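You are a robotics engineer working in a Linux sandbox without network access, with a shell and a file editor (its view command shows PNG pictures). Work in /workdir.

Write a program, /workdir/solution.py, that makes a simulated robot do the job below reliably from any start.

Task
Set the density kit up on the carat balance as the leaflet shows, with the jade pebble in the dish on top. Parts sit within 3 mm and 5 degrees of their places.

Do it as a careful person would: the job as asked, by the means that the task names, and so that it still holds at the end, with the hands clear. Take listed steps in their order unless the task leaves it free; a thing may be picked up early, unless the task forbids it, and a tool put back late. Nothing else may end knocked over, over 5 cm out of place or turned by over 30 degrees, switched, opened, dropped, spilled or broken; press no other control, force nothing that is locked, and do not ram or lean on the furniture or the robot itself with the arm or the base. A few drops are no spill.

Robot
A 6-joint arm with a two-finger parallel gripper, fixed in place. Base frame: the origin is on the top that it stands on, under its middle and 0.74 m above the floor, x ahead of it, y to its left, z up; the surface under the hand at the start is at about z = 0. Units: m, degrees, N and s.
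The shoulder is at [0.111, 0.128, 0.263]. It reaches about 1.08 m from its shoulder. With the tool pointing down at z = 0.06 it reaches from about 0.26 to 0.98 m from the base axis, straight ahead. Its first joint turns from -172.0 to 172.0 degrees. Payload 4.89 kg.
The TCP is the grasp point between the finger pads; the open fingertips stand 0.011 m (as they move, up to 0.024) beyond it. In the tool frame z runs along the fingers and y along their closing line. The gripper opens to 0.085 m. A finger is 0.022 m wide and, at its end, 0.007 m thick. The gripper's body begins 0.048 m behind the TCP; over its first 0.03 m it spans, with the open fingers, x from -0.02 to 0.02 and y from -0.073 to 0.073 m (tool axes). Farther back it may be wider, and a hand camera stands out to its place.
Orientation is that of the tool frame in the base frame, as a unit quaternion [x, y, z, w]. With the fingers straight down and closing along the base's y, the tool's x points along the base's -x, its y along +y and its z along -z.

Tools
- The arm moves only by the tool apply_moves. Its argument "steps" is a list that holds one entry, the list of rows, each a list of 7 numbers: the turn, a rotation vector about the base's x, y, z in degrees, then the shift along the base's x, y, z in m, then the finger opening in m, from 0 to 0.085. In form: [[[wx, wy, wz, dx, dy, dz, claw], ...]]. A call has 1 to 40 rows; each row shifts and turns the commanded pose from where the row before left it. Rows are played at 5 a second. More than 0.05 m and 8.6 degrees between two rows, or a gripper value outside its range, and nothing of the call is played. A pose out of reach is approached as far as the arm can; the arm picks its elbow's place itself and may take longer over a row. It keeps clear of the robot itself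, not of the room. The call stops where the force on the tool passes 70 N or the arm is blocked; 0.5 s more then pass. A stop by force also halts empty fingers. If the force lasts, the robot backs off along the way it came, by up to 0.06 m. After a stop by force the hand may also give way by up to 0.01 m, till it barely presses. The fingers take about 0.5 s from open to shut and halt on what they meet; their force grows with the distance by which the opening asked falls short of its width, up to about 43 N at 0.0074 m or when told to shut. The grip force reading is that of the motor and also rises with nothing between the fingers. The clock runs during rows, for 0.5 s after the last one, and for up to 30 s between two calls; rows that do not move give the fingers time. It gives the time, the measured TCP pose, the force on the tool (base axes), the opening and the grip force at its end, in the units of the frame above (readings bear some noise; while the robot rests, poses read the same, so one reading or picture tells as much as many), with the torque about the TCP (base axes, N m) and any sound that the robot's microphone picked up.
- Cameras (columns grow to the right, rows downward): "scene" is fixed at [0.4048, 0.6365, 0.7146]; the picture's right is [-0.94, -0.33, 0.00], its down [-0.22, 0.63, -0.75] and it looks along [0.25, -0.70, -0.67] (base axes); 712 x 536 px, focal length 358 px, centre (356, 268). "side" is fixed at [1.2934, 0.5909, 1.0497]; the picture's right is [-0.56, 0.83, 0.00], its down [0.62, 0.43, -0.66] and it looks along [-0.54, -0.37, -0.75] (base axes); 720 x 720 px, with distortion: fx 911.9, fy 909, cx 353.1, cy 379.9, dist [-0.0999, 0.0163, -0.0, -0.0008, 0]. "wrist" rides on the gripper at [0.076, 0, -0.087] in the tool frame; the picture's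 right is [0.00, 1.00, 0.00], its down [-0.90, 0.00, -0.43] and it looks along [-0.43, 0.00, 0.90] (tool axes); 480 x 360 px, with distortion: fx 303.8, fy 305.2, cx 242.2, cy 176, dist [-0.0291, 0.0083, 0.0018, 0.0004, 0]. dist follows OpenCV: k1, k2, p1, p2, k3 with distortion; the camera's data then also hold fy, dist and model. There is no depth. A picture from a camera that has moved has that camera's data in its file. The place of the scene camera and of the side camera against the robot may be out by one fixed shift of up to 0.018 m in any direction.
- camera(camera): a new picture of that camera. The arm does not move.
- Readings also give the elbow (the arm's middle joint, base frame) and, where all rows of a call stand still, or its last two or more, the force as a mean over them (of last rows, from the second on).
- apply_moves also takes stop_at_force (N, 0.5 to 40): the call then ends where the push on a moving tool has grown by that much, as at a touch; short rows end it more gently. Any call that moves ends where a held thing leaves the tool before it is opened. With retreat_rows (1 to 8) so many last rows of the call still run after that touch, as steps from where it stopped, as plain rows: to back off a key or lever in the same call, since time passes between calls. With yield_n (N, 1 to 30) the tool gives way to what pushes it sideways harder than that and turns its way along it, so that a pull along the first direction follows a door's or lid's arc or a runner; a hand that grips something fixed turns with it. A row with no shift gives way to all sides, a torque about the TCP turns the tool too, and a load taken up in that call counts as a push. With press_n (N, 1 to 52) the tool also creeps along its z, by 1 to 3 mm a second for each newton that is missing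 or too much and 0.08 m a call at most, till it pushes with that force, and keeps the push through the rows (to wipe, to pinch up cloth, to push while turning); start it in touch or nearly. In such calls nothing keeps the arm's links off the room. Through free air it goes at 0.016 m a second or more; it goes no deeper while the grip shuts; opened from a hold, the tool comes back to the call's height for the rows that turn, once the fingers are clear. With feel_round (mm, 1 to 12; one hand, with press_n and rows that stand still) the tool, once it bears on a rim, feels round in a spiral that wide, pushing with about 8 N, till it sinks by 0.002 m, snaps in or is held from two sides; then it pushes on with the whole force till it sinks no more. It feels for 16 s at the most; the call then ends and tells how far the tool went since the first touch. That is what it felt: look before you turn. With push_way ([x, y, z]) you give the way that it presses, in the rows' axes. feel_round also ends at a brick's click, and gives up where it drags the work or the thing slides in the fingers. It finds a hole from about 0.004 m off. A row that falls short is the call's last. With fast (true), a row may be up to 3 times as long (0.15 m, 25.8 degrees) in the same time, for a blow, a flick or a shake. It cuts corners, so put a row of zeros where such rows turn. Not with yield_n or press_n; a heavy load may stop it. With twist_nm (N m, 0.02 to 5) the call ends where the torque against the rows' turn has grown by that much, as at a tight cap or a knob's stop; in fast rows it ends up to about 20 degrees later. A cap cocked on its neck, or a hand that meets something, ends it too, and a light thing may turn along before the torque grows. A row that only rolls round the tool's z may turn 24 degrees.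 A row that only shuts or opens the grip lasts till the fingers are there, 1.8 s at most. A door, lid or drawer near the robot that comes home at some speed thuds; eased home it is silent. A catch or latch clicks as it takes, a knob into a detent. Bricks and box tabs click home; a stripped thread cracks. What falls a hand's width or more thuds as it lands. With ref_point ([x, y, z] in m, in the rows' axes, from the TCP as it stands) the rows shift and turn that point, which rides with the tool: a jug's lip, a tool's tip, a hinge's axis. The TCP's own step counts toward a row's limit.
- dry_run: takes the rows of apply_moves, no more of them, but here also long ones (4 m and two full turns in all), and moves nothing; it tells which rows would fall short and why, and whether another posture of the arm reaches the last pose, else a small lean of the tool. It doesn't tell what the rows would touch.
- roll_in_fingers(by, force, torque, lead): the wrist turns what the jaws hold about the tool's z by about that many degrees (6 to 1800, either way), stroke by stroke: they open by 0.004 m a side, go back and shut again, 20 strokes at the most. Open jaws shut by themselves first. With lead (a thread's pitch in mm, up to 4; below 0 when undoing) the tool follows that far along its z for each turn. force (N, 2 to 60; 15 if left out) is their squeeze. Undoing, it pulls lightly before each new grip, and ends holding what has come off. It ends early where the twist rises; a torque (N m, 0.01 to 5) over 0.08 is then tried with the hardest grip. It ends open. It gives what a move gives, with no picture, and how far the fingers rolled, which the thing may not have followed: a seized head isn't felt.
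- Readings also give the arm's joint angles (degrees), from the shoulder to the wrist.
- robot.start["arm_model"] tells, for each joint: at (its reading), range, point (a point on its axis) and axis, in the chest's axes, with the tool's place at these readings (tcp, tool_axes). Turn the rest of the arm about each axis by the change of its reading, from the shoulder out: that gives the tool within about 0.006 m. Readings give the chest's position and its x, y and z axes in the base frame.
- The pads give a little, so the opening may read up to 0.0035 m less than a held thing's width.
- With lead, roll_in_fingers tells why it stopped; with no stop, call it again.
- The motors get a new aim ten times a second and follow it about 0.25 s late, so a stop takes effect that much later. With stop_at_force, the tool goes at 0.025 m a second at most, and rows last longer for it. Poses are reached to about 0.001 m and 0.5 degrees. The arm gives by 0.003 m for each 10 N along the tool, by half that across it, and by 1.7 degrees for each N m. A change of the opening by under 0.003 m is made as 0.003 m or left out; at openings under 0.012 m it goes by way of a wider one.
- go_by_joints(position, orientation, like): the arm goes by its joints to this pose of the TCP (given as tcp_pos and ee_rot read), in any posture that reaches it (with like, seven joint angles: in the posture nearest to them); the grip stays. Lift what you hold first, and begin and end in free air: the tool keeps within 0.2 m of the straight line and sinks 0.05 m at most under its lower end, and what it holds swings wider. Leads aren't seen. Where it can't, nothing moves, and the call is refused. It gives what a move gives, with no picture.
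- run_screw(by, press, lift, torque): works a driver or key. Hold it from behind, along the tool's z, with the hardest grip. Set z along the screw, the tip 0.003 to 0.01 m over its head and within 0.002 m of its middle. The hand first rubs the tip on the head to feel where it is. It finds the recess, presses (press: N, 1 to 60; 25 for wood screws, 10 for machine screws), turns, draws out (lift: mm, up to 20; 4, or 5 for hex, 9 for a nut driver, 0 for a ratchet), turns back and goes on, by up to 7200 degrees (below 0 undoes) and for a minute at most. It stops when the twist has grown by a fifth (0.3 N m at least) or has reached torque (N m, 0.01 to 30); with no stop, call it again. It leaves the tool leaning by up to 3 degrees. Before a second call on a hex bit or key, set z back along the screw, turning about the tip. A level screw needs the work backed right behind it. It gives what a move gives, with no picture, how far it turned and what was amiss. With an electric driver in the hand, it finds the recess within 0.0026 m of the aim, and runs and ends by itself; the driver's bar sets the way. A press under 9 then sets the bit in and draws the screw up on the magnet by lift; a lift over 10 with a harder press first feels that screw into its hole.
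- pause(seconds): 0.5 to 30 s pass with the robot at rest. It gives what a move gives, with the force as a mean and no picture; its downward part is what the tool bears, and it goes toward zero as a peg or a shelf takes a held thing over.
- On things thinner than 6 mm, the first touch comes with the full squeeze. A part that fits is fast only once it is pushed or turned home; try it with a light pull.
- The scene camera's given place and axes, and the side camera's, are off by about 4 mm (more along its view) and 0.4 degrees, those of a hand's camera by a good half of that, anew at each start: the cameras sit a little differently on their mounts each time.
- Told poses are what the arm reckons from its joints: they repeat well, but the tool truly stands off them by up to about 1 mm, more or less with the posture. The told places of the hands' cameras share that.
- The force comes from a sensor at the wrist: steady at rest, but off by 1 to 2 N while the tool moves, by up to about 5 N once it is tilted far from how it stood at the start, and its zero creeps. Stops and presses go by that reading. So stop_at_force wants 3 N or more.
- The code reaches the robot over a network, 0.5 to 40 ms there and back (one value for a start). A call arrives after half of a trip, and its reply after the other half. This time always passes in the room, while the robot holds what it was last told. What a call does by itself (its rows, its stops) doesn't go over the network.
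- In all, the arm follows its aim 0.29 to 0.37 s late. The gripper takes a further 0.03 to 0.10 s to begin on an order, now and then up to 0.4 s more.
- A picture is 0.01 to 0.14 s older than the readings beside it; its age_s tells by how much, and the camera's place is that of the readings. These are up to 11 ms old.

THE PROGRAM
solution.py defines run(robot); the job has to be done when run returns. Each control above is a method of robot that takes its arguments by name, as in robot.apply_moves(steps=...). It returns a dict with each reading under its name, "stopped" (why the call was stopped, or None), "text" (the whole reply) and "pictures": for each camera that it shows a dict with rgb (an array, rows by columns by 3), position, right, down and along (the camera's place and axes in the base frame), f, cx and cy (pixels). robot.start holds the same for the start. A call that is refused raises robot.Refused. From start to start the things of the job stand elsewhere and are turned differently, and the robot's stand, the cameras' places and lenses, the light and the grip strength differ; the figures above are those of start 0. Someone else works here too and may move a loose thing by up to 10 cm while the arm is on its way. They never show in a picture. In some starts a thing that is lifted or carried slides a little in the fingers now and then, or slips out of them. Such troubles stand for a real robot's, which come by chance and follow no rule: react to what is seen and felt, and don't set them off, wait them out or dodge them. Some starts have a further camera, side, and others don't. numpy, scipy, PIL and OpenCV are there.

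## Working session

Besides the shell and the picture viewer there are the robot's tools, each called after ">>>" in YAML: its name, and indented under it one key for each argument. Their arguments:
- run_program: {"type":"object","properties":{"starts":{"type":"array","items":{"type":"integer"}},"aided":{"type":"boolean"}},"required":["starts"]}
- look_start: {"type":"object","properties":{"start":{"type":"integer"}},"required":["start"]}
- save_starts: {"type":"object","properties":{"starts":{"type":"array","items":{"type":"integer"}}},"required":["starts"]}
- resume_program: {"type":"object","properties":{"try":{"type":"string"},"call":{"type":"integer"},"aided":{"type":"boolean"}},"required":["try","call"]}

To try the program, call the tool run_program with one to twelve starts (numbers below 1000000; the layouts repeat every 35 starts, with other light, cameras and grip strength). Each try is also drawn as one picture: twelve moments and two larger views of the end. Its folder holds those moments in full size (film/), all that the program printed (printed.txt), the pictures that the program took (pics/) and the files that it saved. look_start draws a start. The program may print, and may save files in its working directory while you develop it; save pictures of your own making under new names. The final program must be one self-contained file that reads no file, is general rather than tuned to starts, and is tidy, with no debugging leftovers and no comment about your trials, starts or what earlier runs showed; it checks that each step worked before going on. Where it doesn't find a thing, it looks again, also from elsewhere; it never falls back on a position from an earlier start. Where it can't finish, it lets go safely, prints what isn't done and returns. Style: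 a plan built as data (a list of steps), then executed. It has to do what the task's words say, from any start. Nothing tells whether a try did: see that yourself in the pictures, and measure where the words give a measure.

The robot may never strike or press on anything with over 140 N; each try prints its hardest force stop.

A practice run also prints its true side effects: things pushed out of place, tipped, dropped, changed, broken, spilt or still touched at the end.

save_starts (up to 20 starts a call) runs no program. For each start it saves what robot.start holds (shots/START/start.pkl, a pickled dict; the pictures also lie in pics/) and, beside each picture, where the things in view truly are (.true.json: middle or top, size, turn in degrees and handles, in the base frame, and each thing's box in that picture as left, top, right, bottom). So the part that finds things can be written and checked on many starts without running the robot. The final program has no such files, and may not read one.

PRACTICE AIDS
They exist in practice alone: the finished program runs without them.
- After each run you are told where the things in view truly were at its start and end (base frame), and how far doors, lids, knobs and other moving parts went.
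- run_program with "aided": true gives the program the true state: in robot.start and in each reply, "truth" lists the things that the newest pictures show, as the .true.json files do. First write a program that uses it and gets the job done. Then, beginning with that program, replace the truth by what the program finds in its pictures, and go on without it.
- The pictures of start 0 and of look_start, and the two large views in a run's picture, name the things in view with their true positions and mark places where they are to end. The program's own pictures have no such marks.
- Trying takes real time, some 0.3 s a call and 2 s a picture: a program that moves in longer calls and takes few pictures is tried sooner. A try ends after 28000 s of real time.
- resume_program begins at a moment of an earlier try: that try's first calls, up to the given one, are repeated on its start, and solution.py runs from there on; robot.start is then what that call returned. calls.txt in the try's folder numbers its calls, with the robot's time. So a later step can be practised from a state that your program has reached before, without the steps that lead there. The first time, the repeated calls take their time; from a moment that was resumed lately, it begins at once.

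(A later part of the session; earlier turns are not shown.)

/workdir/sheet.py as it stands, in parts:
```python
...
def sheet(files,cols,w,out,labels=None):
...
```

```bash
cd /workdir && cat src/c_arm.py src/d_vision.py
```

```text
# ---------------------------------------------------------------- the arm and the hand

OPEN = 0.085
STAND = [box((-0.13, 0.151), (-0.217, 0.135), (0.068, 0.098)), rod(0, 0, (0, 0.07), 0.115),
         rod(-0.079, -0.172, (0.1, 1.5), 0.03), rod(0.06, 0, (0.1, 0.34), 0.07)]


def fingertip(opening):
    """How far the fingertips stand beyond the TCP at this opening."""
    return np.sqrt(0.057 ** 2 - (opening / 2 - 0.005) ** 2) - 0.0322


def hand_balls(opening):
    """Balls (x, y, z, radius) that cover the fingers, the gripper and its camera, in the tool frame."""
    half, tip = opening / 2, fingertip(opening)
    knuckle = np.array([half + 0.007, tip - 0.043])
    elbow = np.array([half + 0.024, tip - 0.05])
    crank = np.array([np.interp(opening, [0, 0.02, 0.058, OPEN], [0.054, 0.058, 0.065, 0.067]),
                      np.interp(opening, [0, 0.02, 0.058, OPEN], [-0.066, -0.072, -0.083, -0.092])])
    side = [(x, half + 0.0035, tip - back, 0.0035) for x in (-0.008, 0, 0.008) for back in (0.003, 0.009)]
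    side += [(x, half + 0.007, tip - back, 0.007) for x in (-0.005, 0.005) for back in (0.014, 0.024, 0.034)]
    for share in np.linspace(0, 1, 6):
        side += [(x, *(knuckle + share * ((0.0127, -0.083) - knuckle)), 0.008) for x in (-0.012, 0, 0.012)]
    for share in np.linspace(0, 1, 5):
        side += [(x, *(elbow + share * (crank - elbow)), 0.008) for x in (-0.008, 0.008)]
    side += [(0, 0.01, -0.069, 0.021), (0, 0.023, -0.087, 0.022), (0.012, 0.01, -0.095, 0.022),
             (-0.012, 0.01, -0.095, 0.022)]
    side += [(-0.048, 0.009, z, 0.012) for z in (-0.093, -0.105, -0.118)]
    middle = [(0, 0, z, 0.041) for z in np.arange(-0.125, -0.25, -0.024)]
    middle += [(0.083, 0, -0.102, 0.027), (0.05, 0, -0.125, 0.014), (-0.042, 0, -0.185, 0.01)]
    return np.array(side + [(x, -y, z, r) for x, y, z, r in side] + middle)


class Arm:
    """Closed-form kinematics of the six-joint arm, elbow up, with sizes from the robot's own model."""

    def __init__(self, start):
        model = start['arm_model']
        point = np.array(model['point']) + start['chest position']
        axis = np.array(model['axis'])
        self.hub = point[0]
        self.limits = np.array(model['range'])[[0, 1, 3, 4, 5, 6]] * DEG
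        self.limits += np.array([4, 4, 0, 6, 0, 6])[:, None] * DEG * (1, -1)
        self.limits[2] = 12 * DEG, self.limits[2, 1] - 4 * DEG
        self.limits[4] = 20 * DEG, 160 * DEG
        self.offset = (point[5] - self.hub) @ axis[1]
        self.upper = np.linalg.norm(np.cross(point[3] - point[1], axis[1]))
        self.fore = np.linalg.norm(np.cross(point[4] - point[3], axis[1]))
        self.neck = (point[5] - point[6]) @ axis[5]
        self.tool = (np.array(model['tcp']) + start['chest position'] - point[5]) @ axis[6]

    def wrist(self, T):
        return T[..., :3, 3] - self.tool * T[..., :3, 2]

    def solve(self, Ts):
        """For a stack of tool poses: joint angles, whether each is in range, and balls along the links."""
        x, z = Ts[:, :3, 0], Ts[:, :3, 2]
        wrist = self.wrist(Ts) - self.hub
        radius = np.hypot(wrist[:, 0], wrist[:, 1])
        swing = wrap(np.arctan2(wrist[:, 1], wrist[:, 0]) - np.arcsin(np.clip(self.offset / radius, -1, 1)))
        ahead = np.c_[np.cos(swing), np.sin(swing), 0 * swing]
        left = np.cross(UP, ahead)
        back = unit(np.cross(left, z))
        neck = wrist + self.neck * back
        out, up = (neck * ahead).sum(1), neck[:, 2]
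        cosine = (out ** 2 + up ** 2 - self.upper ** 2 - self.fore ** 2) / (2 * self.upper * self.fore)
        bend = np.arccos(np.clip(cosine, -1, 1))
        lean = np.arctan2(out, up) - np.arctan2(self.fore * np.sin(bend), self.upper + self.fore * np.cos(bend))
        pitch = np.arctan2(back[:, 2], -(back * ahead).sum(1))
        roll = np.arctan2((np.cross(back, x) * z).sum(1), (back * x).sum(1))
        joints = np.c_[swing, lean, bend, lean + bend - pitch, np.arccos(np.clip((left * z).sum(1), -1, 1)), roll]
        fine = ((joints > self.limits[:, 0]) & (joints < self.limits[:, 1])).all(1) & (radius > self.offset + 0.03)
        elbow = self.upper * (np.sin(lean)[:, None] * ahead + np.cos(lean)[:, None] * UP)
        hinge = neck - self.offset * left
        links = [(elbow + s * (hinge - elbow), 0.05) for s in np.linspace(0, 1, 9)]
        links += [(hinge + s * left, 0.048) for s in (-0.02, 0.04, 0.09, 0.13)]
        links += [(neck + s * back, 0.046) for s in (0.02, -0.035, -0.07)] + [(wrist - 0.02 * z, 0.046)]
        links += [(s * elbow + self.offset * left, 0.065) for s in (0.4, 0.6, 0.8, 1.0)]
        balls = np.stack([np.c_[p + self.hub, np.full(len(Ts), r)] for p, r in links], 1)
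        shoulder = np.stack([s * elbow + self.offset * left + self.hub for s in (0, 0.15, 0.3, 0.45, 0.6)], 1)
        return joints, fine, balls, shoulder

    def clearance(self, Ts, balls, solids):
        """The least gap at each tool pose between the arm with these tool balls and the solids; -1 out of reach."""
        Ts = np.asarray(Ts)
        _, fine, links, shoulder = self.solve(Ts)
        gaps = np.full(len(Ts), -1.0)
        for part in np.array_split(np.flatnonzero(fine), 1 + len(Ts) // 40):
            if not len(part):
                continue
            tool = np.einsum('nij,bj->nbi', Ts[part, :3, :3], balls[:, :3]) + Ts[part, None, :3, 3]
            centres = np.concatenate([tool, links[part, :, :3]], 1)
            radii = np.r_[balls[:, 3], links[0, :, 3] + 0.005]
            gap = (solids.distance(centres.reshape(-1, 3)).reshape(len(part), -1) - radii).min(1)
            own = np.linalg.norm(tool[:, :, None] - shoulder[part, None], axis=3).min(2) - balls[:, 3] - 0.075
            gaps[part] = np.minimum(gap, own.min(1))
        return gaps

    def _polar(self, T):
        """A tool pose as the wrist's radius, bearing and height, the tool's heading, and its lean."""
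        wrist = self.wrist(T) - self.hub
        joints = self.solve(T[None])[0][0]
        axis = np.cross(-UP, T[:3, 2])
        lean = unit(axis) * np.arccos(np.clip(-T[2, 2], -1, 1))
        heading = yaw_of(pose(turn=-lean) @ T @ TOOL_DOWN)
        heading = joints[0] - joints[5] + wrap(heading - joints[0] + joints[5])
        bearing = joints[0] + wrap(np.arctan2(wrist[1], wrist[0]) - joints[0])
        return np.r_[np.hypot(*wrist[:2]), bearing, wrist[2], heading, flat(yaw=-heading)[:3, :3] @ lean]

    def _from_polar(self, state):
        radius, bearing, height, heading = state[:4]
        T = flat(yaw=heading) @ pose(turn=state[4:]) @ TOOL_DOWN
        T[:3, 3] = self.hub + (radius * np.cos(bearing), radius * np.sin(bearing), height) + self.tool * T[:3, 2]
        return T

    def route(self, A, B, height, inner=0.0):
        """Poses from A up to the wrist height given, round the base, and down to B."""
        a, b = self._polar(A), self._polar(B)
        corners = [a]
        for end in (a, b):
            corner = end.copy()
            corner[2] = max(end[2], height - self.hub[2])
            longest = np.sqrt(max((self.upper + self.fore - 0.02) ** 2 - (corner[2] + 0.03) ** 2, 0.01)) + self.neck
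            if corner[2] > end[2]:
                corner[0] = min(max(end[0], inner), longest)
            corners.append(corner)
        corners.append(b)
        path = [A]
        for one, two in zip(corners, corners[1:]):
            change = np.abs(two - one)
            count = int(np.ceil(max((change[0] + change[2] + change[1] * max(one[0], two[0])) / 0.02,
                                    (change[3] + change[4:].sum()) / (6 * DEG))))
            path += [self._from_polar(one + (two - one) * (i + 1) / count) for i in range(count)]
        return path


def line(A, B, step=0.008):
    """Poses along the straight way from A to B, both included."""
    count = int(np.ceil(max(np.linalg.norm(B[:3, 3] - A[:3, 3]) / step,
                            np.linalg.norm(rotvec(B[:3, :3] @ A[:3, :3].T)) / (4 * DEG), 1)))
    return [between(A, B, i / count) for i in range(count + 1)]


def timed(path, speed):
    """The path resampled to one pose a row, easing in and out; speed is in metres a row."""
    steps = [max(np.linalg.norm(B[:3, 3] - A[:3, 3]) / speed,
                 np.linalg.norm(rotvec(B[:3, :3] @ A[:3, :3].T)) / (8 * DEG), 1e-6) for A, B in zip(path, path[1:])]
    along = np.r_[0, np.cumsum(steps)]
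    count = int(np.ceil(along[-1])) + 3
    pace = np.minimum(np.minimum(np.arange(count) + 1, count - np.arange(count)), 3.0)
    index = np.interp(along[-1] * np.cumsum(pace) / pace.sum(), along, np.arange(len(path)))
    whole = np.minimum(index.astype(int), len(path) - 2)
    return [between(path[i], path[i + 1], at - i) for i, at in zip(whole, index)]


# ---------------------------------------------------------------- seeing

_SIN, _COS = np.sin(25.5 * DEG), np.cos(25.5 * DEG)
MOUNT = np.array([[0, -_COS, -_SIN, 0.0757], [1, 0, 0, 0], [0, -_SIN, _COS, -0.087], [0, 0, 0, 1]])
RESTING = np.array([0.02, 0.02, 0.4 * MM, 0.1 * DEG, 0.1 * DEG, 0.3])


class View:
    """A picture with the pose of its camera. One of the hand camera rides on the tool pose by the mount."""

    def __init__(self, picture, tool=None, mount=None, opening=None):
        self.rgb = np.asarray(picture['rgb'])[..., :3]
        self.focal = np.array([picture['f'], picture.get('fy', picture['f'])], float)
        self.centre = np.array([picture['cx'], picture['cy']], float)
        self.dist = np.array(picture.get('dist', np.zeros(5)), float)
        self.size = np.array(self.rgb.shape[1::-1])
        self.light = cv2.GaussianBlur((self.rgb.astype(np.float32) / 255) ** 2.2, (0, 0), 0.7)
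        self.tool, self.mount = (camera_pose(picture), np.eye(4)) if tool is None else (tool, mount)
        self.free = np.ones(self.rgb.shape[:2], np.uint8)
        if opening is not None:
            self._mask_fingers(opening)

    @property
    def camera(self):
        return self.tool @ self.mount

    @property
    def eye(self):
        return self.camera[:3, 3]

    def _mask_fingers(self, opening):
        half, tip = opening / 2, fingertip(opening)
        blocks = [(span(0.0115), (half - 0.0005, half + 0.008), (tip - 0.04, tip + 0.0005)),
                  (span(0.009), (half, half + 0.0145), (tip - 0.04, tip - 0.005)),
                  (span(0.02), (half - 0.002, half + 0.032), (tip - 0.055, tip - 0.035))]
        for (x, y, z), side in itertools.product(blocks, (1, -1)):
            corners = np.array(list(itertools.product(x, y, z))) * (1, side, 1)
            pixels = self.project(carry(self.tool, corners))[0]
            cv2.fillConvexPoly(self.free, cv2.convexHull(np.round(pixels).astype(np.int32)), 0)
        self.free = cv2.erode(self.free, np.ones((9, 9), np.uint8))

    def project(self, points):
        """Pixels of the points, and the points in the camera's frame."""
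        local = carry(inverse(self.camera), points)
        x, y = np.moveaxis(np.clip(local[..., :2] / np.maximum(local[..., 2:], 1e-3), -2, 2), -1, 0)
        k1, k2, p1, p2 = self.dist[:4]
        r = x * x + y * y
        grow = 1 + k1 * r + k2 * r * r
        bent = np.stack([x * grow + 2 * p1 * x * y + p2 * (r + 2 * x * x),
                         y * grow + p1 * (r + 2 * y * y) + 2 * p2 * x * y], -1)
        return bent * self.focal + self.centre, local

    def shows(self, pixels, local, border=4):
        inside = ((pixels > border) & (pixels < self.size - 1 - border)).all(-1) & (local[..., 2] > 0.03)
        at = np.clip(np.round(pixels).astype(int), 0, self.size - 1)
        return inside & (self.free[at[..., 1], at[..., 0]] > 0)

    def rays(self, pixels):
        K = np.array([[self.focal[0], 0, self.centre[0]], [0, self.focal[1], self.centre[1]], [0, 0, 1]])
        plain = cv2.undistortPoints(np.asarray(pixels, float).reshape(-1, 1, 2), K, self.dist)[:, 0]
        return unit(np.c_[plain, np.ones(len(plain))]) @ self.camera[:3, :3].T

    def onto(self, pixels, height):
        """Where the pixels' rays meet the level plane at this height."""
        rays = self.rays(pixels)
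        return self.eye + rays * ((height - self.eye[2]) / np.minimum(rays[:, 2], -1e-3))[:, None]


def camera_pose(picture):
    T = np.eye(4)
    T[:3, :3] = Rotation.from_matrix(np.array([picture['right'], picture['down'], picture['along']]).T).as_matrix()
    T[:3, 3] = picture['position']
    return T


def sample(image, pixels):
    pixels = pixels.astype(np.float32)
    return cv2.remap(image, pixels[..., 0], pixels[..., 1], cv2.INTER_LINEAR, borderMode=cv2.BORDER_REPLICATE)


def visible_edges(shape, T, view, others):
    """The model's edge points that the view shows: their index, place, pixel, camera place and image normal."""
    points, tangents = shape.outline(carry(inverse(T), view.eye))
    index = np.flatnonzero(~shape.opaque.hide(carry(inverse(T), view.eye), points))
    points, tangents = carry(T, points[index]), tangents[index] @ T[:3, :3].T
    pixels, local = view.project(points)
    along = view.project(points + MM * tangents)[0] - pixels
    keep = view.shows(pixels, local) & (np.linalg.norm(along, axis=1) * local[:, 2] > 0.25 * MM * view.focal[0])
    if others is not None:
        keep &= ~others.hide(view.eye, points, shrink=0)
    return index[keep], points[keep], pixels[keep], local[keep], unit(along[keep]) @ [[0, 1], [-1, 0]]


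def nearest_edges(view, pixels, normals, reach):
    """For each pixel the offset along its normal to the likeliest picture edge, and that edge's strength."""
    steps = np.arange(-np.ceil(reach) - 1.5, np.ceil(reach) + 1.6, 0.5)
    across = pixels[:, None] + steps[None, :, None] * normals[:, None]
    along = (normals @ [[0, 1], [-1, 0]])[:, None]
    profile = sum(sample(view.light, across + side * along) for side in (-1.2, 0, 1.2)) / 3
    profile /= (profile.mean(1, keepdims=True) + 0.01) ** 0.7
    slope = np.linalg.norm(profile[:, 2:] - profile[:, :-2], axis=2)
    before, middle, after = slope[:, :-2], slope[:, 1:-1], slope[:, 2:]
    steps = steps[2:-2]
    strength = np.where((middle >= before) & (middle > after), middle ** 2 / (middle ** 2 + 0.035 ** 2), 0)
    best = np.argmax(strength * middle ** 0.25 * np.exp(-0.5 * (steps / (0.6 * reach)) ** 2), 1)
    rows = np.arange(len(best))
    bend = np.minimum(before[rows, best] - 2 * middle[rows, best] + after[rows, best], -1e-9)
    nudge = np.clip(0.5 * (before[rows, best] - after[rows, best]) / bend, -0.5, 0.5)
    return steps[best] + 0.5 * nudge, strength[rows, best]


@dataclass
class Fit:
    pose: np.ndarray
    support: float
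    count: int
    spread: np.ndarray


def fit(shape, T, views, slack=RESTING, reaches=(6, 4, 3, 2, 2, 1.5, 1.5), others=None, mount=None):
    """Moves the model from pose T onto the edges of the views.

    slack is how far each of the six freedoms (base axes) is expected to be off.
    With mount, that hand-camera mount is corrected in place along the way.
    """
    slack = np.r_[slack, [0.003] * 3 + [0.5 * DEG] * 3] if mount is not None else np.asarray(slack, float)
    moved = np.zeros(len(slack))
    for reach in reaches:
        rows, offsets, strengths = [np.zeros((0, len(slack)))], [np.zeros(0)], [np.zeros(0)]
        for view in views:
            _, points, pixels, local, normals = visible_edges(shape, T, view, others)
            if not len(points):
                continue
            offset, strength = nearest_edges(view, pixels, normals, reach)
            pull = normals * view.focal / local[:, 2:]
            pull = np.c_[pull, -(pull * local[:, :2]).sum(1) / local[:, 2]]
            push = pull @ view.camera[:3, :3].T
            row = [push, np.cross(points - T[:3, 3], push)]
            if mount is not None:
                row += [-pull, -np.cross(local, pull)]
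            rows.append(np.hstack(row))
            offsets.append(offset)
            strengths.append(strength)
        J, offset, strength = np.vstack(rows), np.concatenate(offsets), np.concatenate(strengths)
        step = np.zeros(len(slack))
        for _ in range(4):
            weight = strength / (1 + ((offset - J @ step) / (0.4 * reach)) ** 2) ** 2
            H = (J.T * weight) @ J + np.diag(slack ** -2.0)
            step = np.linalg.solve(H, J.T @ (weight * offset) - moved / slack ** 2)
        moved += step
        position = T[:3, 3] + step[:3]
        T = pose(turn=step[3:6]) @ T
        T[:3, 3] = position
        if mount is not None:
            mount[:] = mount @ pose(step[6:9], step[9:])
    support = (strength * np.exp(-0.5 * (offset - J @ step) ** 2 / 0.8 ** 2)).sum() / max(len(offset), 1)
    return Fit(T, support, len(offset), np.sqrt(np.diag(np.linalg.inv(H)))[:6])
```

```bash
cd /workdir && cat src/e_search.py src/x_collect.py dev.py t_scene.py sheet.py; cat summ.txt | head -80
```

```text
class Sweep:
    """Searches a patch of the table for a shape, by how well its marks run along the edges of several views."""

    def __init__(self, views, origin, x, y, cell):
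        self.views, self.origin, self.cell, self.layers = views, origin, cell, {}
        self.grid = np.stack(np.meshgrid(np.arange(*x, cell), np.arange(*y, cell), [0.0]), -1)[:, :, 0]
        self.grain = []
        for view in views:
            tone = cv2.GaussianBlur(np.sqrt(view.rgb.astype(np.float32) / 255 + 0.02), (0, 0), 1.0)
            gy, gx = np.gradient(tone, axis=(0, 1))
            xx, yy, xy = (gx * gx).sum(2), (gy * gy).sum(2), (gx * gy).sum(2)
            grain = np.dstack([xx - yy, 2 * xy]) / (xx + yy + 0.012 ** 2)[..., None] * view.free[..., None]
            blur = 0.4 * cell * view.focal[0] / max(view.eye[2] / max(-view.camera[2, 2], 0.4), 0.1)
            self.grain.append(cv2.GaussianBlur(grain.astype(np.float32), (0, 0), max(blur, 0.5)))

    def _layer(self, level):
        """At this level, per cell, the form that tells how well a 3D tangent runs along the pictures' edges."""
        if level not in self.layers:
            points = carry(self.origin, self.grid + UP * level * self.cell)
            total = np.zeros((6, *points.shape[:2]), np.float32)
            seen = np.full(points.shape[:2], 0.7, np.float32)
            for view, grain in zip(self.views, self.grain):
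                pixels, local = view.project(points)
                shown = view.shows(pixels, local)
                c, s = np.moveaxis(sample(grain, pixels) * shown[..., None], -1, 0)
                right, down, along = (self.origin[:3, :3].T @ view.camera[:3, :3]).T
                ray = (local[..., :2] / np.maximum(local[..., 2:], 0.03)).astype(np.float32)
                a = [right[i] - ray[..., 0] * along[i] for i in range(3)]
                b = [down[i] - ray[..., 1] * along[i] for i in range(3)]
                for k, (i, j) in enumerate(zip(*np.triu_indices(3))):
                    total[k] -= (c * (a[i] * a[j] - b[i] * b[j]) + s * (a[i] * b[j] + b[i] * a[j])) * (1 if i == j else 2)
                seen += shown
            self.layers[level] = total / seen
        return self.layers[level]

    def best(self, shape, count, lie=np.eye(4), yaws=None, avoid=None):
        """The likeliest poses of the shape, lying as given, that stand clear of the solids to avoid."""
        points, tangents = carry(lie, shape.marks[:, :3]), shape.marks[:, 3:] @ lie[:3, :3].T
        if yaws is None:
            period = shape.period if tilt_of(lie) < 0.01 else 2 * PI
            yaws = np.arange(0, period + 1e-6, self.cell / np.hypot(*points[:, :2].T).max())
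        rows, columns = self.grid.shape[:2]
        top, turn = np.full((rows, columns), -1.0, np.float32), np.zeros((rows, columns))
        for yaw in yaws:
            score = np.zeros((rows, columns), np.float32)
            cells = np.round(carry(flat(yaw=yaw), points) / self.cell).astype(int)
            for (dx, dy, level), t in zip(cells, carry(flat(yaw=yaw), tangents)):
                if abs(dx) >= columns or abs(dy) >= rows:
                    continue
                into = score[max(-dy, 0):rows - max(dy, 0), max(-dx, 0):columns - max(dx, 0)]
                layer = self._layer(level)[:, max(dy, 0):rows + min(dy, 0), max(dx, 0):columns + min(dx, 0)]
                for channel, weight in zip(layer, np.outer(t, t)[np.triu_indices(3)].astype(np.float32)):
                    if abs(weight) > 0.05:
                        into += weight * channel
            turn[score > top] = yaw
            top = np.maximum(top, score)
        peaks = np.argwhere(top == ndimage.maximum_filter(top, 5))
        found = []
        for row, column in peaks[np.argsort(-top[tuple(peaks.T)])][:400]:
            T = self.origin @ flat(*self.grid[row, column], turn[row, column]) @ lie
            if avoid is None or avoid.distance(carry(T, shape.balls[:, :3])).min() > -0.003:
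                found.append(T)
            if len(found) == count:
                break
        return found


def balance_likeness(T, view):
    """How well brightness and blueness round pose T follow the balance: white case, dark panel, blue top round it."""
    panel = [(x, 0.0962 + 0.053 * share, 0.058 - 0.0284 * share, light, blue)
             for x, share, light, blue in [(x, 0.35, 0.6, -0.3) for x in np.linspace(-0.035, 0.035, 6)]
             + [(x, share, 0.15, 0.3) for x in np.linspace(-0.07, 0.07, 10) for share in (0.75, 0.9)]
             + [(x, 0.35, 0.45, 1.3) for x in (-0.07, -0.063, 0.063, 0.07)]]
    top = [(x, y, PLATE_TOP, 0.85, 0) for x in np.linspace(-0.07, 0.07, 5) for y in (-0.075, 0.072, 0.087)]
    top += [(x, y, PLATE_TOP, 0.85, 0) for x in (-0.07, 0.07) for y in (-0.04, 0, 0.04)]
    slots = [(x, y, 0.065, 0.35, 0) for x in (-0.02, 0, 0.02) for y in (-0.053, -0.041, 0.041, 0.053)]
    table = [(x, y, 0, 0.45, 1) for x in (-0.15, 0.15) for y in np.linspace(0, 0.16, 5)]
    table += [(x, 0.21, 0, 0.45, 1) for x in np.linspace(-0.09, 0.09, 5)]
    spots = np.array(panel + top + slots + table)
    pixels, local = view.project(carry(T, spots[:, :3]))
    shown = view.shows(pixels, local)
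    if shown.mean() < 0.6:
        return 0.0
    colour = sample(view.rgb, pixels[None, shown])[0].astype(float)
    seen = colour.mean(1), (colour[:, 2] - colour[:, 0]) / (colour.sum(1) + 60)
    return np.mean([np.nan_to_num(np.corrcoef(seen[k], spots[shown, 3 + k])[0, 1]) for k in (0, 1)])


def spot_balance(view):
    """Poses at which one far view may show the balance, with a score, the best first."""
    shape = SHAPES[BALANCE]
    guesses = Sweep([view], np.eye(4), (-1.0, 1.0), (-1.0, 1.0), 0.008).best(shape, 300)
    guesses += [T @ flat(yaw=PI) for T in guesses]
    guesses.sort(key=lambda T: -balance_likeness(T, view))
    fits = [fit(shape, T, [view], RESTING * (1, 1, 20, 1, 1, 1), (4, 3, 2, 2, 1.5)) for T in guesses[:12]]
    return sorted(((f.support * balance_likeness(f.pose, view), f.pose) for f in fits), key=lambda pair: -pair[0])
import pickle
def run(robot):
    arm=Arm(robot.start); print(vars(arm))
    T={t['name']:t for t in robot.start['truth']}
    sol=list(STAND)+[box((-2,2),(-2,2),(-0.1,0))]
    for n,t in T.items():
        F=flat(*t['centre'],t['yaw']*DEG); h=np.array(t['size'])/2
        if n=='leaflet':
            G=F@pose((0,-0.0965,-0.133),(-32*DEG,0,0)); sol.append(box(span(0.21),(0,0.01),(0,0.315),G))
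        else: sol.append((F,h,False))
    sol.append(box((-2,2),(-0.6,-0.40),(0,2)))
    W=Solids(sol)
    def meas(r):
        X=np.eye(4);X[:3,:3]=Rotation.from_quat(r['ee_rot']).as_matrix();X[:3,3]=r['tcp_pos'];return X
    st={'cmd':meas(robot.start),'w':OPEN}
    print(arm.solve(st['cmd'][None])[0]/DEG)
    def go(B,w=OPEN):
        balls=hand_balls(OPEN)
        for h in [0,0.3,0.35,0.4,0.45,0.5,0.55,0.6]:
            path=arm.route(st['cmd'],B,h,0.3)
            if len(path)<2: path=path*2
            if arm.clearance(path,balls,W).min()>0.012: break
        else: return None
        rows=[]
        for X in timed(path,0.045):
            rows.append([*(rotvec(X[:3,:3]@st['cmd'][:3,:3].T)/DEG),*(X[:3,3]-st['cmd'][:3,3]),w]); st['cmd']=X
        rows+=[[0]*6+[w]]*2
        for i in range(0,len(rows),40):
            r=robot.apply_moves(steps=[[[float(v) for v in row] for row in rows[i:i+40]]])
            if r['stopped']: print('STOP',r['text'])
        M=meas(r); print('err',((M[:3,3]-B[:3,3])*1000).round(1),(rotvec(M[:3,:3]@B[:3,:3].T)/DEG).round(2),r['mean force'], [k for k in r if 'short' in k])
        return r
    out=[]
    def look(name,target,yaw,pitch,dist,w=OPEN):
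        B=tool_pose((0,0,0),yaw*DEG,pitch*DEG)
        B[:3,3]=np.array(target)-dist*(B[:3,:3]@unit(np.array([-0.35,0,0.93])))-B[:3,:3]@[0.076,0,-0.087]
        if arm.clearance([B],hand_balls(OPEN),W)[0]<0.014: return
        r=go(B,w)
        if r is None: return
        c=robot.camera(camera='wrist')
        out.append(dict(name=name,pic=c['pictures']['wrist'],tool=meas(r),cmd=B,w=r['gripper_width'],yaw=yaw,pitch=pitch,dist=dist))
    def around(name,target,sets):
        for pitch,dist,yaws in sets:
            for yaw in yaws: look(name,target,yaw,pitch,dist)
    A=range(-165,180,45); Bq=range(-165,180,90); C=list(range(150,-180,-60))
    around('balance',(0.6,-0.015,0.07),[(0,0.15,A),(-25,0.2,C),(10,0.3,Bq)])
    around('frame',(0.807,-0.066,0.08),[(0,0.23,[-111,-66,-21,24,69,114,159]),(-30,0.22,[69,24,-21,-66,-111,-156])])
    around('framelow',(0.807,-0.066,0.01),[(0,0.17,[-111,69])])
    around('frametop',(0.759,-0.047,0.14),[(0,0.14,[-111,-21,69,159]),(-30,0.15,[69,-21,-111])])
    around('bridge',(0.806,0.062,0.02),[(0,0.17,A),(-30,0.18,C)])
    around('cup',(0.878,0.182,0.05),[(0,0.17,A),(-30,0.2,C)])
    around('dish',(0.419,0.089,0.012),[(0,0.15,A),(-30,0.16,C),(-45,0.2,C)])
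    around('hanger',(0.324,0.176,0.07),[(0,0.18,A),(-30,0.18,C),(-45,0.2,[151,61,-29,-119])])
    around('pebble',(0.26,-0.017,0.01),[(0,0.16,A)])
    around('rest',(0.38,-0.045,0.06),[(0,0.22,Bq)])
    around('plate',(0.13,0.1,0.1),[(0,0.3,[-150,-170,170])])
    around('plate',(0.13,-0.2,0.1),[(0,0.3,[-170,170,130])])
    around('leaflet',(0.52,-0.23,0.15),[(0,0.45,[-90,-45,0,-135])])
    for w in (0.06,0.046,0.03,0.018,0.008,0.0): look('fingers',(0.6,-0.015,0.07),0,0,0.2,w)
    pickle.dump(out,open('out.pkl','wb'))
import pickle,sys,json,glob,os,time
for f in ('a_geom','b_shape','b_things','c_arm','d_vision','e_search'): exec(open(f'/workdir/src/{f}.py').read())
from sheet import sheet
np.set_printoptions(suppress=True,linewidth=170)
def overlay(view,shape,T,others=None,z=3,pad=15,size=None):
    idx,pts,pix,loc,n=visible_edges(shape,T,view,others)
    im=cv2.resize(view.rgb[...,::-1],None,fx=z,fy=z,interpolation=cv2.INTER_CUBIC)
    if not len(pix): return im
    for u in pix: cv2.circle(im,(int(round(((u[0]+.5)*z-.5)*8)),int(round(((u[1]+.5)*z-.5)*8))),8,(0,255,255),-1,cv2.LINE_AA,3)
    c=(pix.min(0)+pix.max(0))/2*z; h=((pix.max(0)-pix.min(0)).max()/2+pad)*z
    h=int(h); im=cv2.copyMakeBorder(im,h+9,h+9,h+9,h+9,0); c=c.astype(int)+h+9
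    return im[c[1]-h:c[1]+h,c[0]-h:c[0]+h]
def shot_truth(s):
    T={}
    for f in glob.glob(f'/workdir/shots/{s}/pics/*.true.json'):
        for t in json.load(open(f))['things']: T[t['name']]=t
    return T
def bal_true(t): return flat(*t['centre'][:2],0,(t['yaw']-180)*DEG)@flat(0,-.032)
from dev import *
for s in sorted(int(x) for x in os.listdir('shots')):
    d=pickle.load(open(f'shots/{s}/start.pkl','rb')); tr=shot_truth(s)
    v=View(d['pictures']['scene']); t0=time.time()
    F=spot_balance(v); T=F[0][1]
    e=''
    if 'carat balance' in tr:
        X=inverse(bal_true(tr['carat balance']))@T; e=f'err {np.hypot(*X[:2,3])*1000:.0f} {yaw_of(X)/DEG:.1f}'
    o=[f for f,X in F if np.linalg.norm((inverse(T)@X-np.eye(4))[:3])>.15]
    print(s,'%.2f/%.2f'%(F[0][0],o[0] if o else 0),round(yaw_of(T)/DEG),e,end=' | ',flush=True)
import sys,cv2,numpy as np
def sheet(files,cols,w,out,labels=None):
    ims=[]
    for i,f in enumerate(files):
        im=cv2.imread(f) if isinstance(f,str) else f
        im=cv2.resize(im,(w,int(im.shape[0]*w/im.shape[1])),interpolation=cv2.INTER_AREA if w<im.shape[1] else cv2.INTER_CUBIC)
        if labels: cv2.putText(im,str(labels[i]),(5,18),0,0.6,(0,255,255),2)
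        ims.append(im)
    h=max(i.shape[0] for i in ims)
    rows=(len(ims)+cols-1)//cols
    S=np.zeros((rows*h,cols*w,3),np.uint8)
    for i,im in enumerate(ims): S[i//cols*h:i//cols*h+im.shape[0],i%cols*w:(i%cols+1)*w]=im
    cv2.imwrite(out,S)
== 0 [0.5512, -0.0492, 0.3271] [0.0, 1.0, 0.0, 0.0] ['scene', 'wrist', 'side'] [-0.0001, -0.0002, 0.2631] [0.06, 0.0, 0.0] [0.4048 0.6365 0.7146] 358.5 (536, 712, 3) 303.8 (360, 480, 3)
    basket hanger [0.324, 0.176, 0.053] [0.124, 0.032, 0.106] 61.0 0 [0.0, 0.106]
    beaker bridge [0.806, 0.062, 0.018] [0.058, 0.1, 0.036] -136.0 0 [0.0, 0.036]
    carat balance [0.6, 0.017, 0.04] [0.184, 0.245, 0.079] 180.0 0 [0.0, 0.079]
    density cup [0.878, 0.182, 0.035] [0.052, 0.051, 0.07] -30.0 0 [0.0, 0.07]
    hanger rest [0.38, -0.045, 0.056] [0.12, 0.07, 0.111] 180.0 0 [0.0, 0.111]
    jade pebble [0.26, -0.017, 0.008] [0.028, 0.023, 0.02] -126.0 29 [-0.006, 0.023]
    leaflet [0.522, -0.23, 0.133] [0.42, 0.193, 0.265] -176.0 0 [0.0, 0.265]
    weighing dish [0.419, 0.089, 0.011] [0.046, 0.046, 0.021] 36.0 0 [0.0, 0.021]
    weighing frame [0.807, -0.066, 0.072] [0.116, 0.026, 0.144] 159.0 0 [0.0, 0.144]
== 1 [0.3985, -0.3325, 0.3611] [0.0, 1.0, 0.0, 0.0] ['scene', 'wrist', 'side'] [-0.0, -0.0001, 0.2629] [0.06, 0.0, 0.0] [0.0642 0.4906 0.5585] 322.4 (536, 712, 3) 303.8 (360, 480, 3)
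    basket hanger [0.423, 0.123, 0.053] [0.124, 0.032, 0.106] -25.0 0 [0.0, 0.106]
    beaker bridge [0.782, 0.017, 0.018] [0.058, 0.1, 0.036] 73.0 0 [0.0, 0.036]
    density cup [0.918, 0.003, 0.035] [0.052, 0.051, 0.07] -14.0 0 [0.0, 0.07]
    hanger rest [0.38, -0.095, 0.056] [0.12, 0.07, 0.111] 180.0 0 [0.0, 0.111]
    jade pebble [0.309, 0.104, 0.008] [0.028, 0.023, 0.02] 177.0 29 [-0.006, 0.023]
    leaflet [0.697, -0.316, 0.133] [0.42, 0.193, 0.265] 177.0 0 [0.0, 0.265]
    sample bag [0.155, -0.387, 0.01] [0.09, 0.13, 0.02] 174.0 0 [0.0, 0.02]
    weighing dish [0.404, 0.031, 0.011] [0.046, 0.046, 0.021] 42.0 0 [0.0, 0.021]
    weighing frame [0.841, -0.093, 0.072] [0.116, 0.026, 0.144] 178.0 0 [0.0, 0.144]
== 2 [0.4561, 0.3863, 0.3509] [0.0, 1.0, 0.0, 0.0] ['scene', 'wrist', 'side'] [-0.0, -0.0001, 0.263] [0.06, 0.0, 0.0] [0.0626 0.6461 0.7134] 280.4 (536, 712, 3) 303.8 (360, 480, 3)
    basket hanger [0.282, 0.098, 0.053] [0.124, 0.032, 0.106] -89.0 0 [0.0, 0.106]
    beaker bridge [0.894, -0.199, 0.018] [0.058, 0.1, 0.036] 93.0 0 [0.0, 0.036]
    density cup [0.789, -0.059, 0.035] [0.052, 0.051, 0.07] -84.0 0 [0.0, 0.07]
    jade pebble [0.265, 0.125, 0.008] [0.028, 0.023, 0.02] -142.0 29 [-0.006, 0.023]
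    weighing dish [0.367, 0.158, 0.011] [0.046, 0.046, 0.021] 4.0 0 [0.0, 0.021]
    weighing frame [0.692, -0.012, 0.072] [0.116, 0.026, 0.144] -141.0 0 [0.0, 0.144]
== 3 [0.4193, 0.1553, 0.28] [0.0, 1.0, 0.0, 0.0] ['scene', 'wrist', 'side'] [-0.0002, 0.0001, 0.2629] [0.06, 0.0, 0.0] [0.2275 0.4857 0.717 ] 356.0 (536, 712, 3) 303.8 (360, 480, 3)
    basket hanger [0.414, -0.169, 0.053] [0.124, 0.032, 0.106] 116.0 0 [0.0, 0.106]
    beaker bridge [0.82, 0.02, 0.018] [0.058, 0.1, 0.036] 43.0 0 [0.0, 0.036]
    carat balance [0.6, -0.033, 0.04] [0.184, 0.245, 0.079] 180.0 0 [0.0, 0.079]
    density cup [0.964, -0.176, 0.035] [0.052, 0.051, 0.07] 126.0 0 [0.0, 0.07]
    hanger rest [0.371, -0.084, 0.056] [0.12, 0.07, 0.111] 171.0 0 [0.0, 0.111]
    jade pebble [0.433, 0.107, 0.008] [0.028, 0.023, 0.02] 174.0 29 [-0.006, 0.023]
    weighing dish [0.448, 0.027, 0.011] [0.046, 0.046, 0.021] 87.0 0 [0.0, 0.021]
    weighing frame [0.783, -0.136, 0.072] [0.116, 0.026, 0.144] -177.0 0 [0.0, 0.144]
== 4 [0.5871, 0.2012, 0.2673] [0.0, 1.0, 0.0, -0.001] ['scene', 'wrist', 'side'] [0.0, -0.0, 0.263] [0.06, 0.0, 0.0] [0.4046 0.6321 0.5622] 269.4 (536, 712, 3) 303.8 (360, 480, 3)
    basket hanger [0.326, -0.18, 0.053] [0.124, 0.032, 0.106] -20.0 0 [0.0, 0.106]
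    beaker bridge [0.785, 0.01, 0.018] [0.058, 0.1, 0.036] 109.0 0 [0.0, 0.036]
    carat balance [0.6, -0.033, 0.04] [0.184, 0.245, 0.079] 180.0 0 [0.0, 0.079]
    density cup [0.894, 0.11, 0.035] [0.052, 0.051, 0.07] -98.0 0 [0.0, 0.07]
    jade pebble [0.352, 0.034, 0.008] [0.028, 0.023, 0.02] -127.0 29 [-0.006, 0.023]
    weighing dish [0.31, 0.127, 0.011] [0.046, 0.046, 0.021] -142.0 0 [0.0, 0.021]
    weighing frame [0.845, -0.087, 0.072] [0.116, 0.026, 0.144] -167.0 0 [0.0, 0.144]
== 5 [0.491, 0.1187, 0.2633] [0.0, 1.0, 0.0, 0.0] ['scene', 'wrist', 'side'] [0.0002, -0.0002, 0.263] [0.06, 0.0, 0.0] [0.229  0.4868 0.5567] 315.8 (536, 712, 3) 303.8 (360, 480, 3)
    basket hanger [0.428, -0.127, 0.053] [0.124, 0.032, 0.106] 164.0 0 [0.0, 0.106]
    beaker bridge [0.943, 0.084, 0.018] [0.058, 0.1, 0.036] -127.0 0 [0.0, 0.036]
    carat balance [0.6, 0.017, 0.04] [0.184, 0.245, 0.079] 180.0 0 [0.0, 0.079]
    density cup [0.811, -0.049, 0.035] [0.052, 0.051, 0.07] 87.0 0 [0.0, 0.07]
    hanger rest [0.38, -0.045, 0.056] [0.12, 0.07, 0.111] 180.0 0 [0.0, 0.111]
    jade pebble [0.279, -0.048, 0.008] [0.028, 0.023, 0.02] -117.0 29 [-0.006, 0.023]
    weighing dish [0.655, 0.203, 0.011] [0.046, 0.046, 0.021] -104.0 0 [0.0, 0.021]
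    weighing frame [0.799, 0.071, 0.072] [0.116, 0.026, 0.144] 175.0 0 [0.0, 0.144]
== 6 [0.3712, -0.2952, 0.2907] [-0.002, 1.0, -0.001, 0.0] ['scene', 'wrist', 'side'] [0.0, 0.0002, 0.263] [0.06, 0.0, 0.0] [0.4051 0.4859 0.5554] 359.5 (536, 712, 3) 303.8 (360, 480, 3)
    basket hanger [0.386, -0.011, 0.053] [0.124, 0.032, 0.106] -163.0 0 [0.0, 0.106]
    beaker bridge [0.799, 0.11, 0.018] [0.058, 0.1, 0.036] -123.0 0 [0.0, 0.036]
    density cup [0.927, 0.106, 0.035] [0.052, 0.051, 0.07] 57.0 0 [0.0, 0.07]
    hanger rest [0.39, -0.075, 0.056] [0.12, 0.07, 0.111] 178.0 0 [0.0, 0.111]
    jade pebble [0.314, 0.189, 0.008] [0.028, 0.023, 0.02] -171.0 29 [-0.006, 0.023]
    leaflet [0.676, -0.277, 0.133] [0.42, 0.193, 0.265] -180.0 0 [0.0, 0.265]
    sample bag [0.155, -0.337, 0.01] [0.09, 0.13, 0.02] 174.0 0 [0.0, 0.02]
    weighing dish [0.431, 0.024, 0.011] [0.046, 0.046, 0.021] 7.0 0 [0.0, 0.021]
    weighing frame [0.788, -0.056, 0.072] [0.116, 0.026, 0.144] -161.0 0 [0.0, 0.144]
== 8 [0.2585, -0.5874, 0.3147] [0.001, 1.0, 0.0, 0.0] ['scene', 'wrist', 'side'] [0.0, -0.0, 0.2632] [0.06, 0.0, 0.0] [ 0.0569 -0.65    0.5496] 266.1 (536, 712, 3) 303.8 (360, 480, 3)
    basket hanger [0.141, -0.425, 0.053] [0.124, 0.032, 0.106] -176.0 0 [0.0, 0.106]
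    beaker bridge [0.01, -0.911, 0.018] [0.058, 0.1, 0.036] -87.0 0 [0.0, 0.036]
    carat balance [0.167, -0.55, 0.04] [0.184, 0.245, 0.079] 90.0 0 [0.0, 0.079]
    density cup [0.126, -0.89, 0.035] [0.052, 0.051, 0.07] 170.0 0 [0.0, 0.07]
    hanger rest [0.105, -0.33, 0.056] [0.12, 0.07, 0.111] 90.0 0 [0.0, 0.111]
    jade pebble [0.356, -0.355, 0.008] [0.028, 0.023, 0.02] 157.0 29 [-0.006, 0.023]
    leaflet [-0.119, -0.492, 0.133] [0.42, 0.193, 0.265] 92.0 0 [0.0, 0.265]
    weighing dish [0.336, -0.241, 0.011] [0.046, 0.046, 0.021] 5.0 0 [0.0, 0.021]
    weighing frame [0.214, -0.808, 0.072] [0.116, 0.026, 0.144] 97.0 0 [0.0, 0.144]
== 9 [0.4963, 0.4014, 0.2792] [0.0, 1.0, 0.0, 0.0] ['scene', 'wrist', 'side'] [-0.0, 0.0, 0.263] [0.06, 0.0, 0.0] [0.0583 0.4896 0.5536] 290.4 (536, 712, 3) 303.8 (360, 480, 3)
    basket hanger [0.508, 0.233, 0.053] [0.124, 0.032, 0.106] 171.0 0 [0.0, 0.106]
    beaker bridge [0.99, 0.166, 0.018] [0.058, 0.1, 0.036] 47.0 0 [0.0, 0.036]
    carat balance [0.55, 0.067, 0.04] [0.184, 0.245, 0.079] 180.0 0 [0.0, 0.079]
    density cup [0.729, 0.199, 0.035] [0.052, 0.051, 0.07] -19.0 0 [0.0, 0.07]
    jade pebble [0.275, 0.118, 0.008] [0.028, 0.023, 0.02] -177.0 29 [-0.006, 0.023]
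    weighing dish [0.362, 0.128, 0.011] [0.046, 0.046, 0.021] 96.0 0 [0.0, 0.021]
```

View /workdir/start0/pics/000_scene.png

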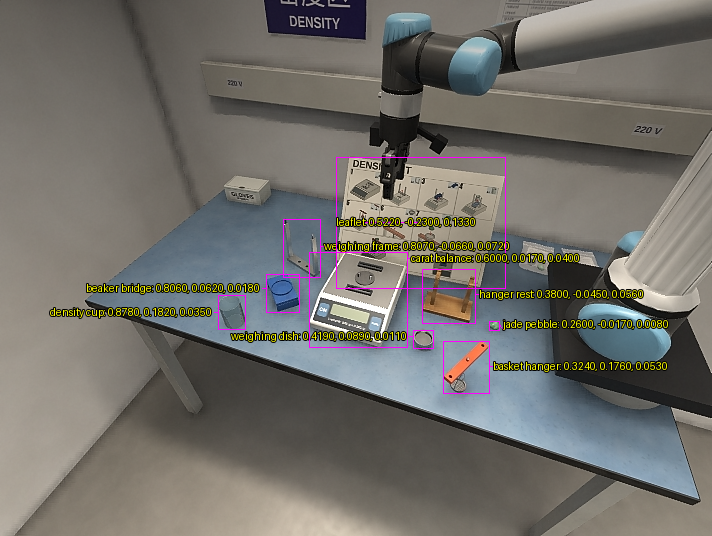

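```bash
cd /workdir && cat > v1.py <<'E'
from dev import *
O=pickle.load(open('runs/006_start0/out.pkl','rb'))
ids=[0,9,14,17,24,33,45,52,57,63,66,67,75,79,80,82,89,93,95,97]
sheet([np.ascontiguousarray(O[i]['pic']['rgb'][...,::-1]) for i in ids],5,384,'v/a.png',[f"{i} {O[i]['name']}" for i in ids])
print(O[0]['pic'].keys())
E
python v1.py; ls shots/0 shots/0/pics; cat shots/0/pics/*wrist.true.json | head -50
```

```text
dict_keys(['position', 'right', 'down', 'along', 'f', 'cx', 'cy', 'fy', 'dist', 'model', 'age_s', 'rgb'])
shots/0:
pics
start.pkl

shots/0/pics:
000_scene.json
000_scene.png
000_scene.true.json
000_side.json
000_side.png
000_side.true.json
000_wrist.json
000_wrist.png
000_wrist.true.json
{"time_s": 0.0, "things": [{"name": "weighing frame", "centre": [0.807, -0.066, 0.072], "size": [0.116, 0.026, 0.144], "yaw": 159.0, "tilt": 0, "foot_top_z": [0.0, 0.144], "box": [209, 219, 251, 350]}, {"name": "beaker bridge", "centre": [0.806, 0.062, 0.018], "size": [0.058, 0.1, 0.036], "yaw": -136.0, "tilt": 0, "foot_top_z": [0.0, 0.036], "box": [274, 221, 347, 287]}, {"name": "density cup", "centre": [0.878, 0.182, 0.035], "size": [0.052, 0.051, 0.07], "yaw": -30.0, "tilt": 0, "foot_top_z": [0.0, 0.07]}, {"name": "basket hanger", "centre": [0.324, 0.176, 0.053], "size": [0.124, 0.032, 0.106], "yaw": 61.0, "tilt": 0, "foot_top_z": [0.0, 0.106]}, {"name": "weighing dish", "centre": [0.419, 0.089, 0.011], "size": [0.046, 0.046, 0.021], "yaw": 36.0, "tilt": 0, "foot_top_z": [0.0, 0.021], "box": [348, -10, 382, -1]}, {"name": "jade pebble", "centre": [0.26, -0.017, 0.008], "size": [0.028, 0.023, 0.02], "yaw": -126.0, "tilt": 29, "foot_top_z": [-0.006, 0.023]}, {"name": "leaflet", "centre": [0.522, -0.23, 0.133], "size": [0.42, 0.193, 0.265], "yaw": -176.0, "tilt": 0, "foot_top_z":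 [0.0, 0.265], "box": [-5, -11, 197, 334]}, {"name": "carat balance", "centre": [0.6, 0.017, 0.04], "size": [0.184, 0.245, 0.079], "yaw": 180.0, "tilt": 0, "foot_top_z": [0.0, 0.079], "box": [191, 59, 399, 208]}, {"name": "hanger rest", "centre": [0.38, -0.045, 0.056], "size": [0.12, 0.07, 0.111], "yaw": 180.0, "tilt": 0, "foot_top_z": [0.0, 0.111], "box": [214, -11, 276, -3]}]}
```

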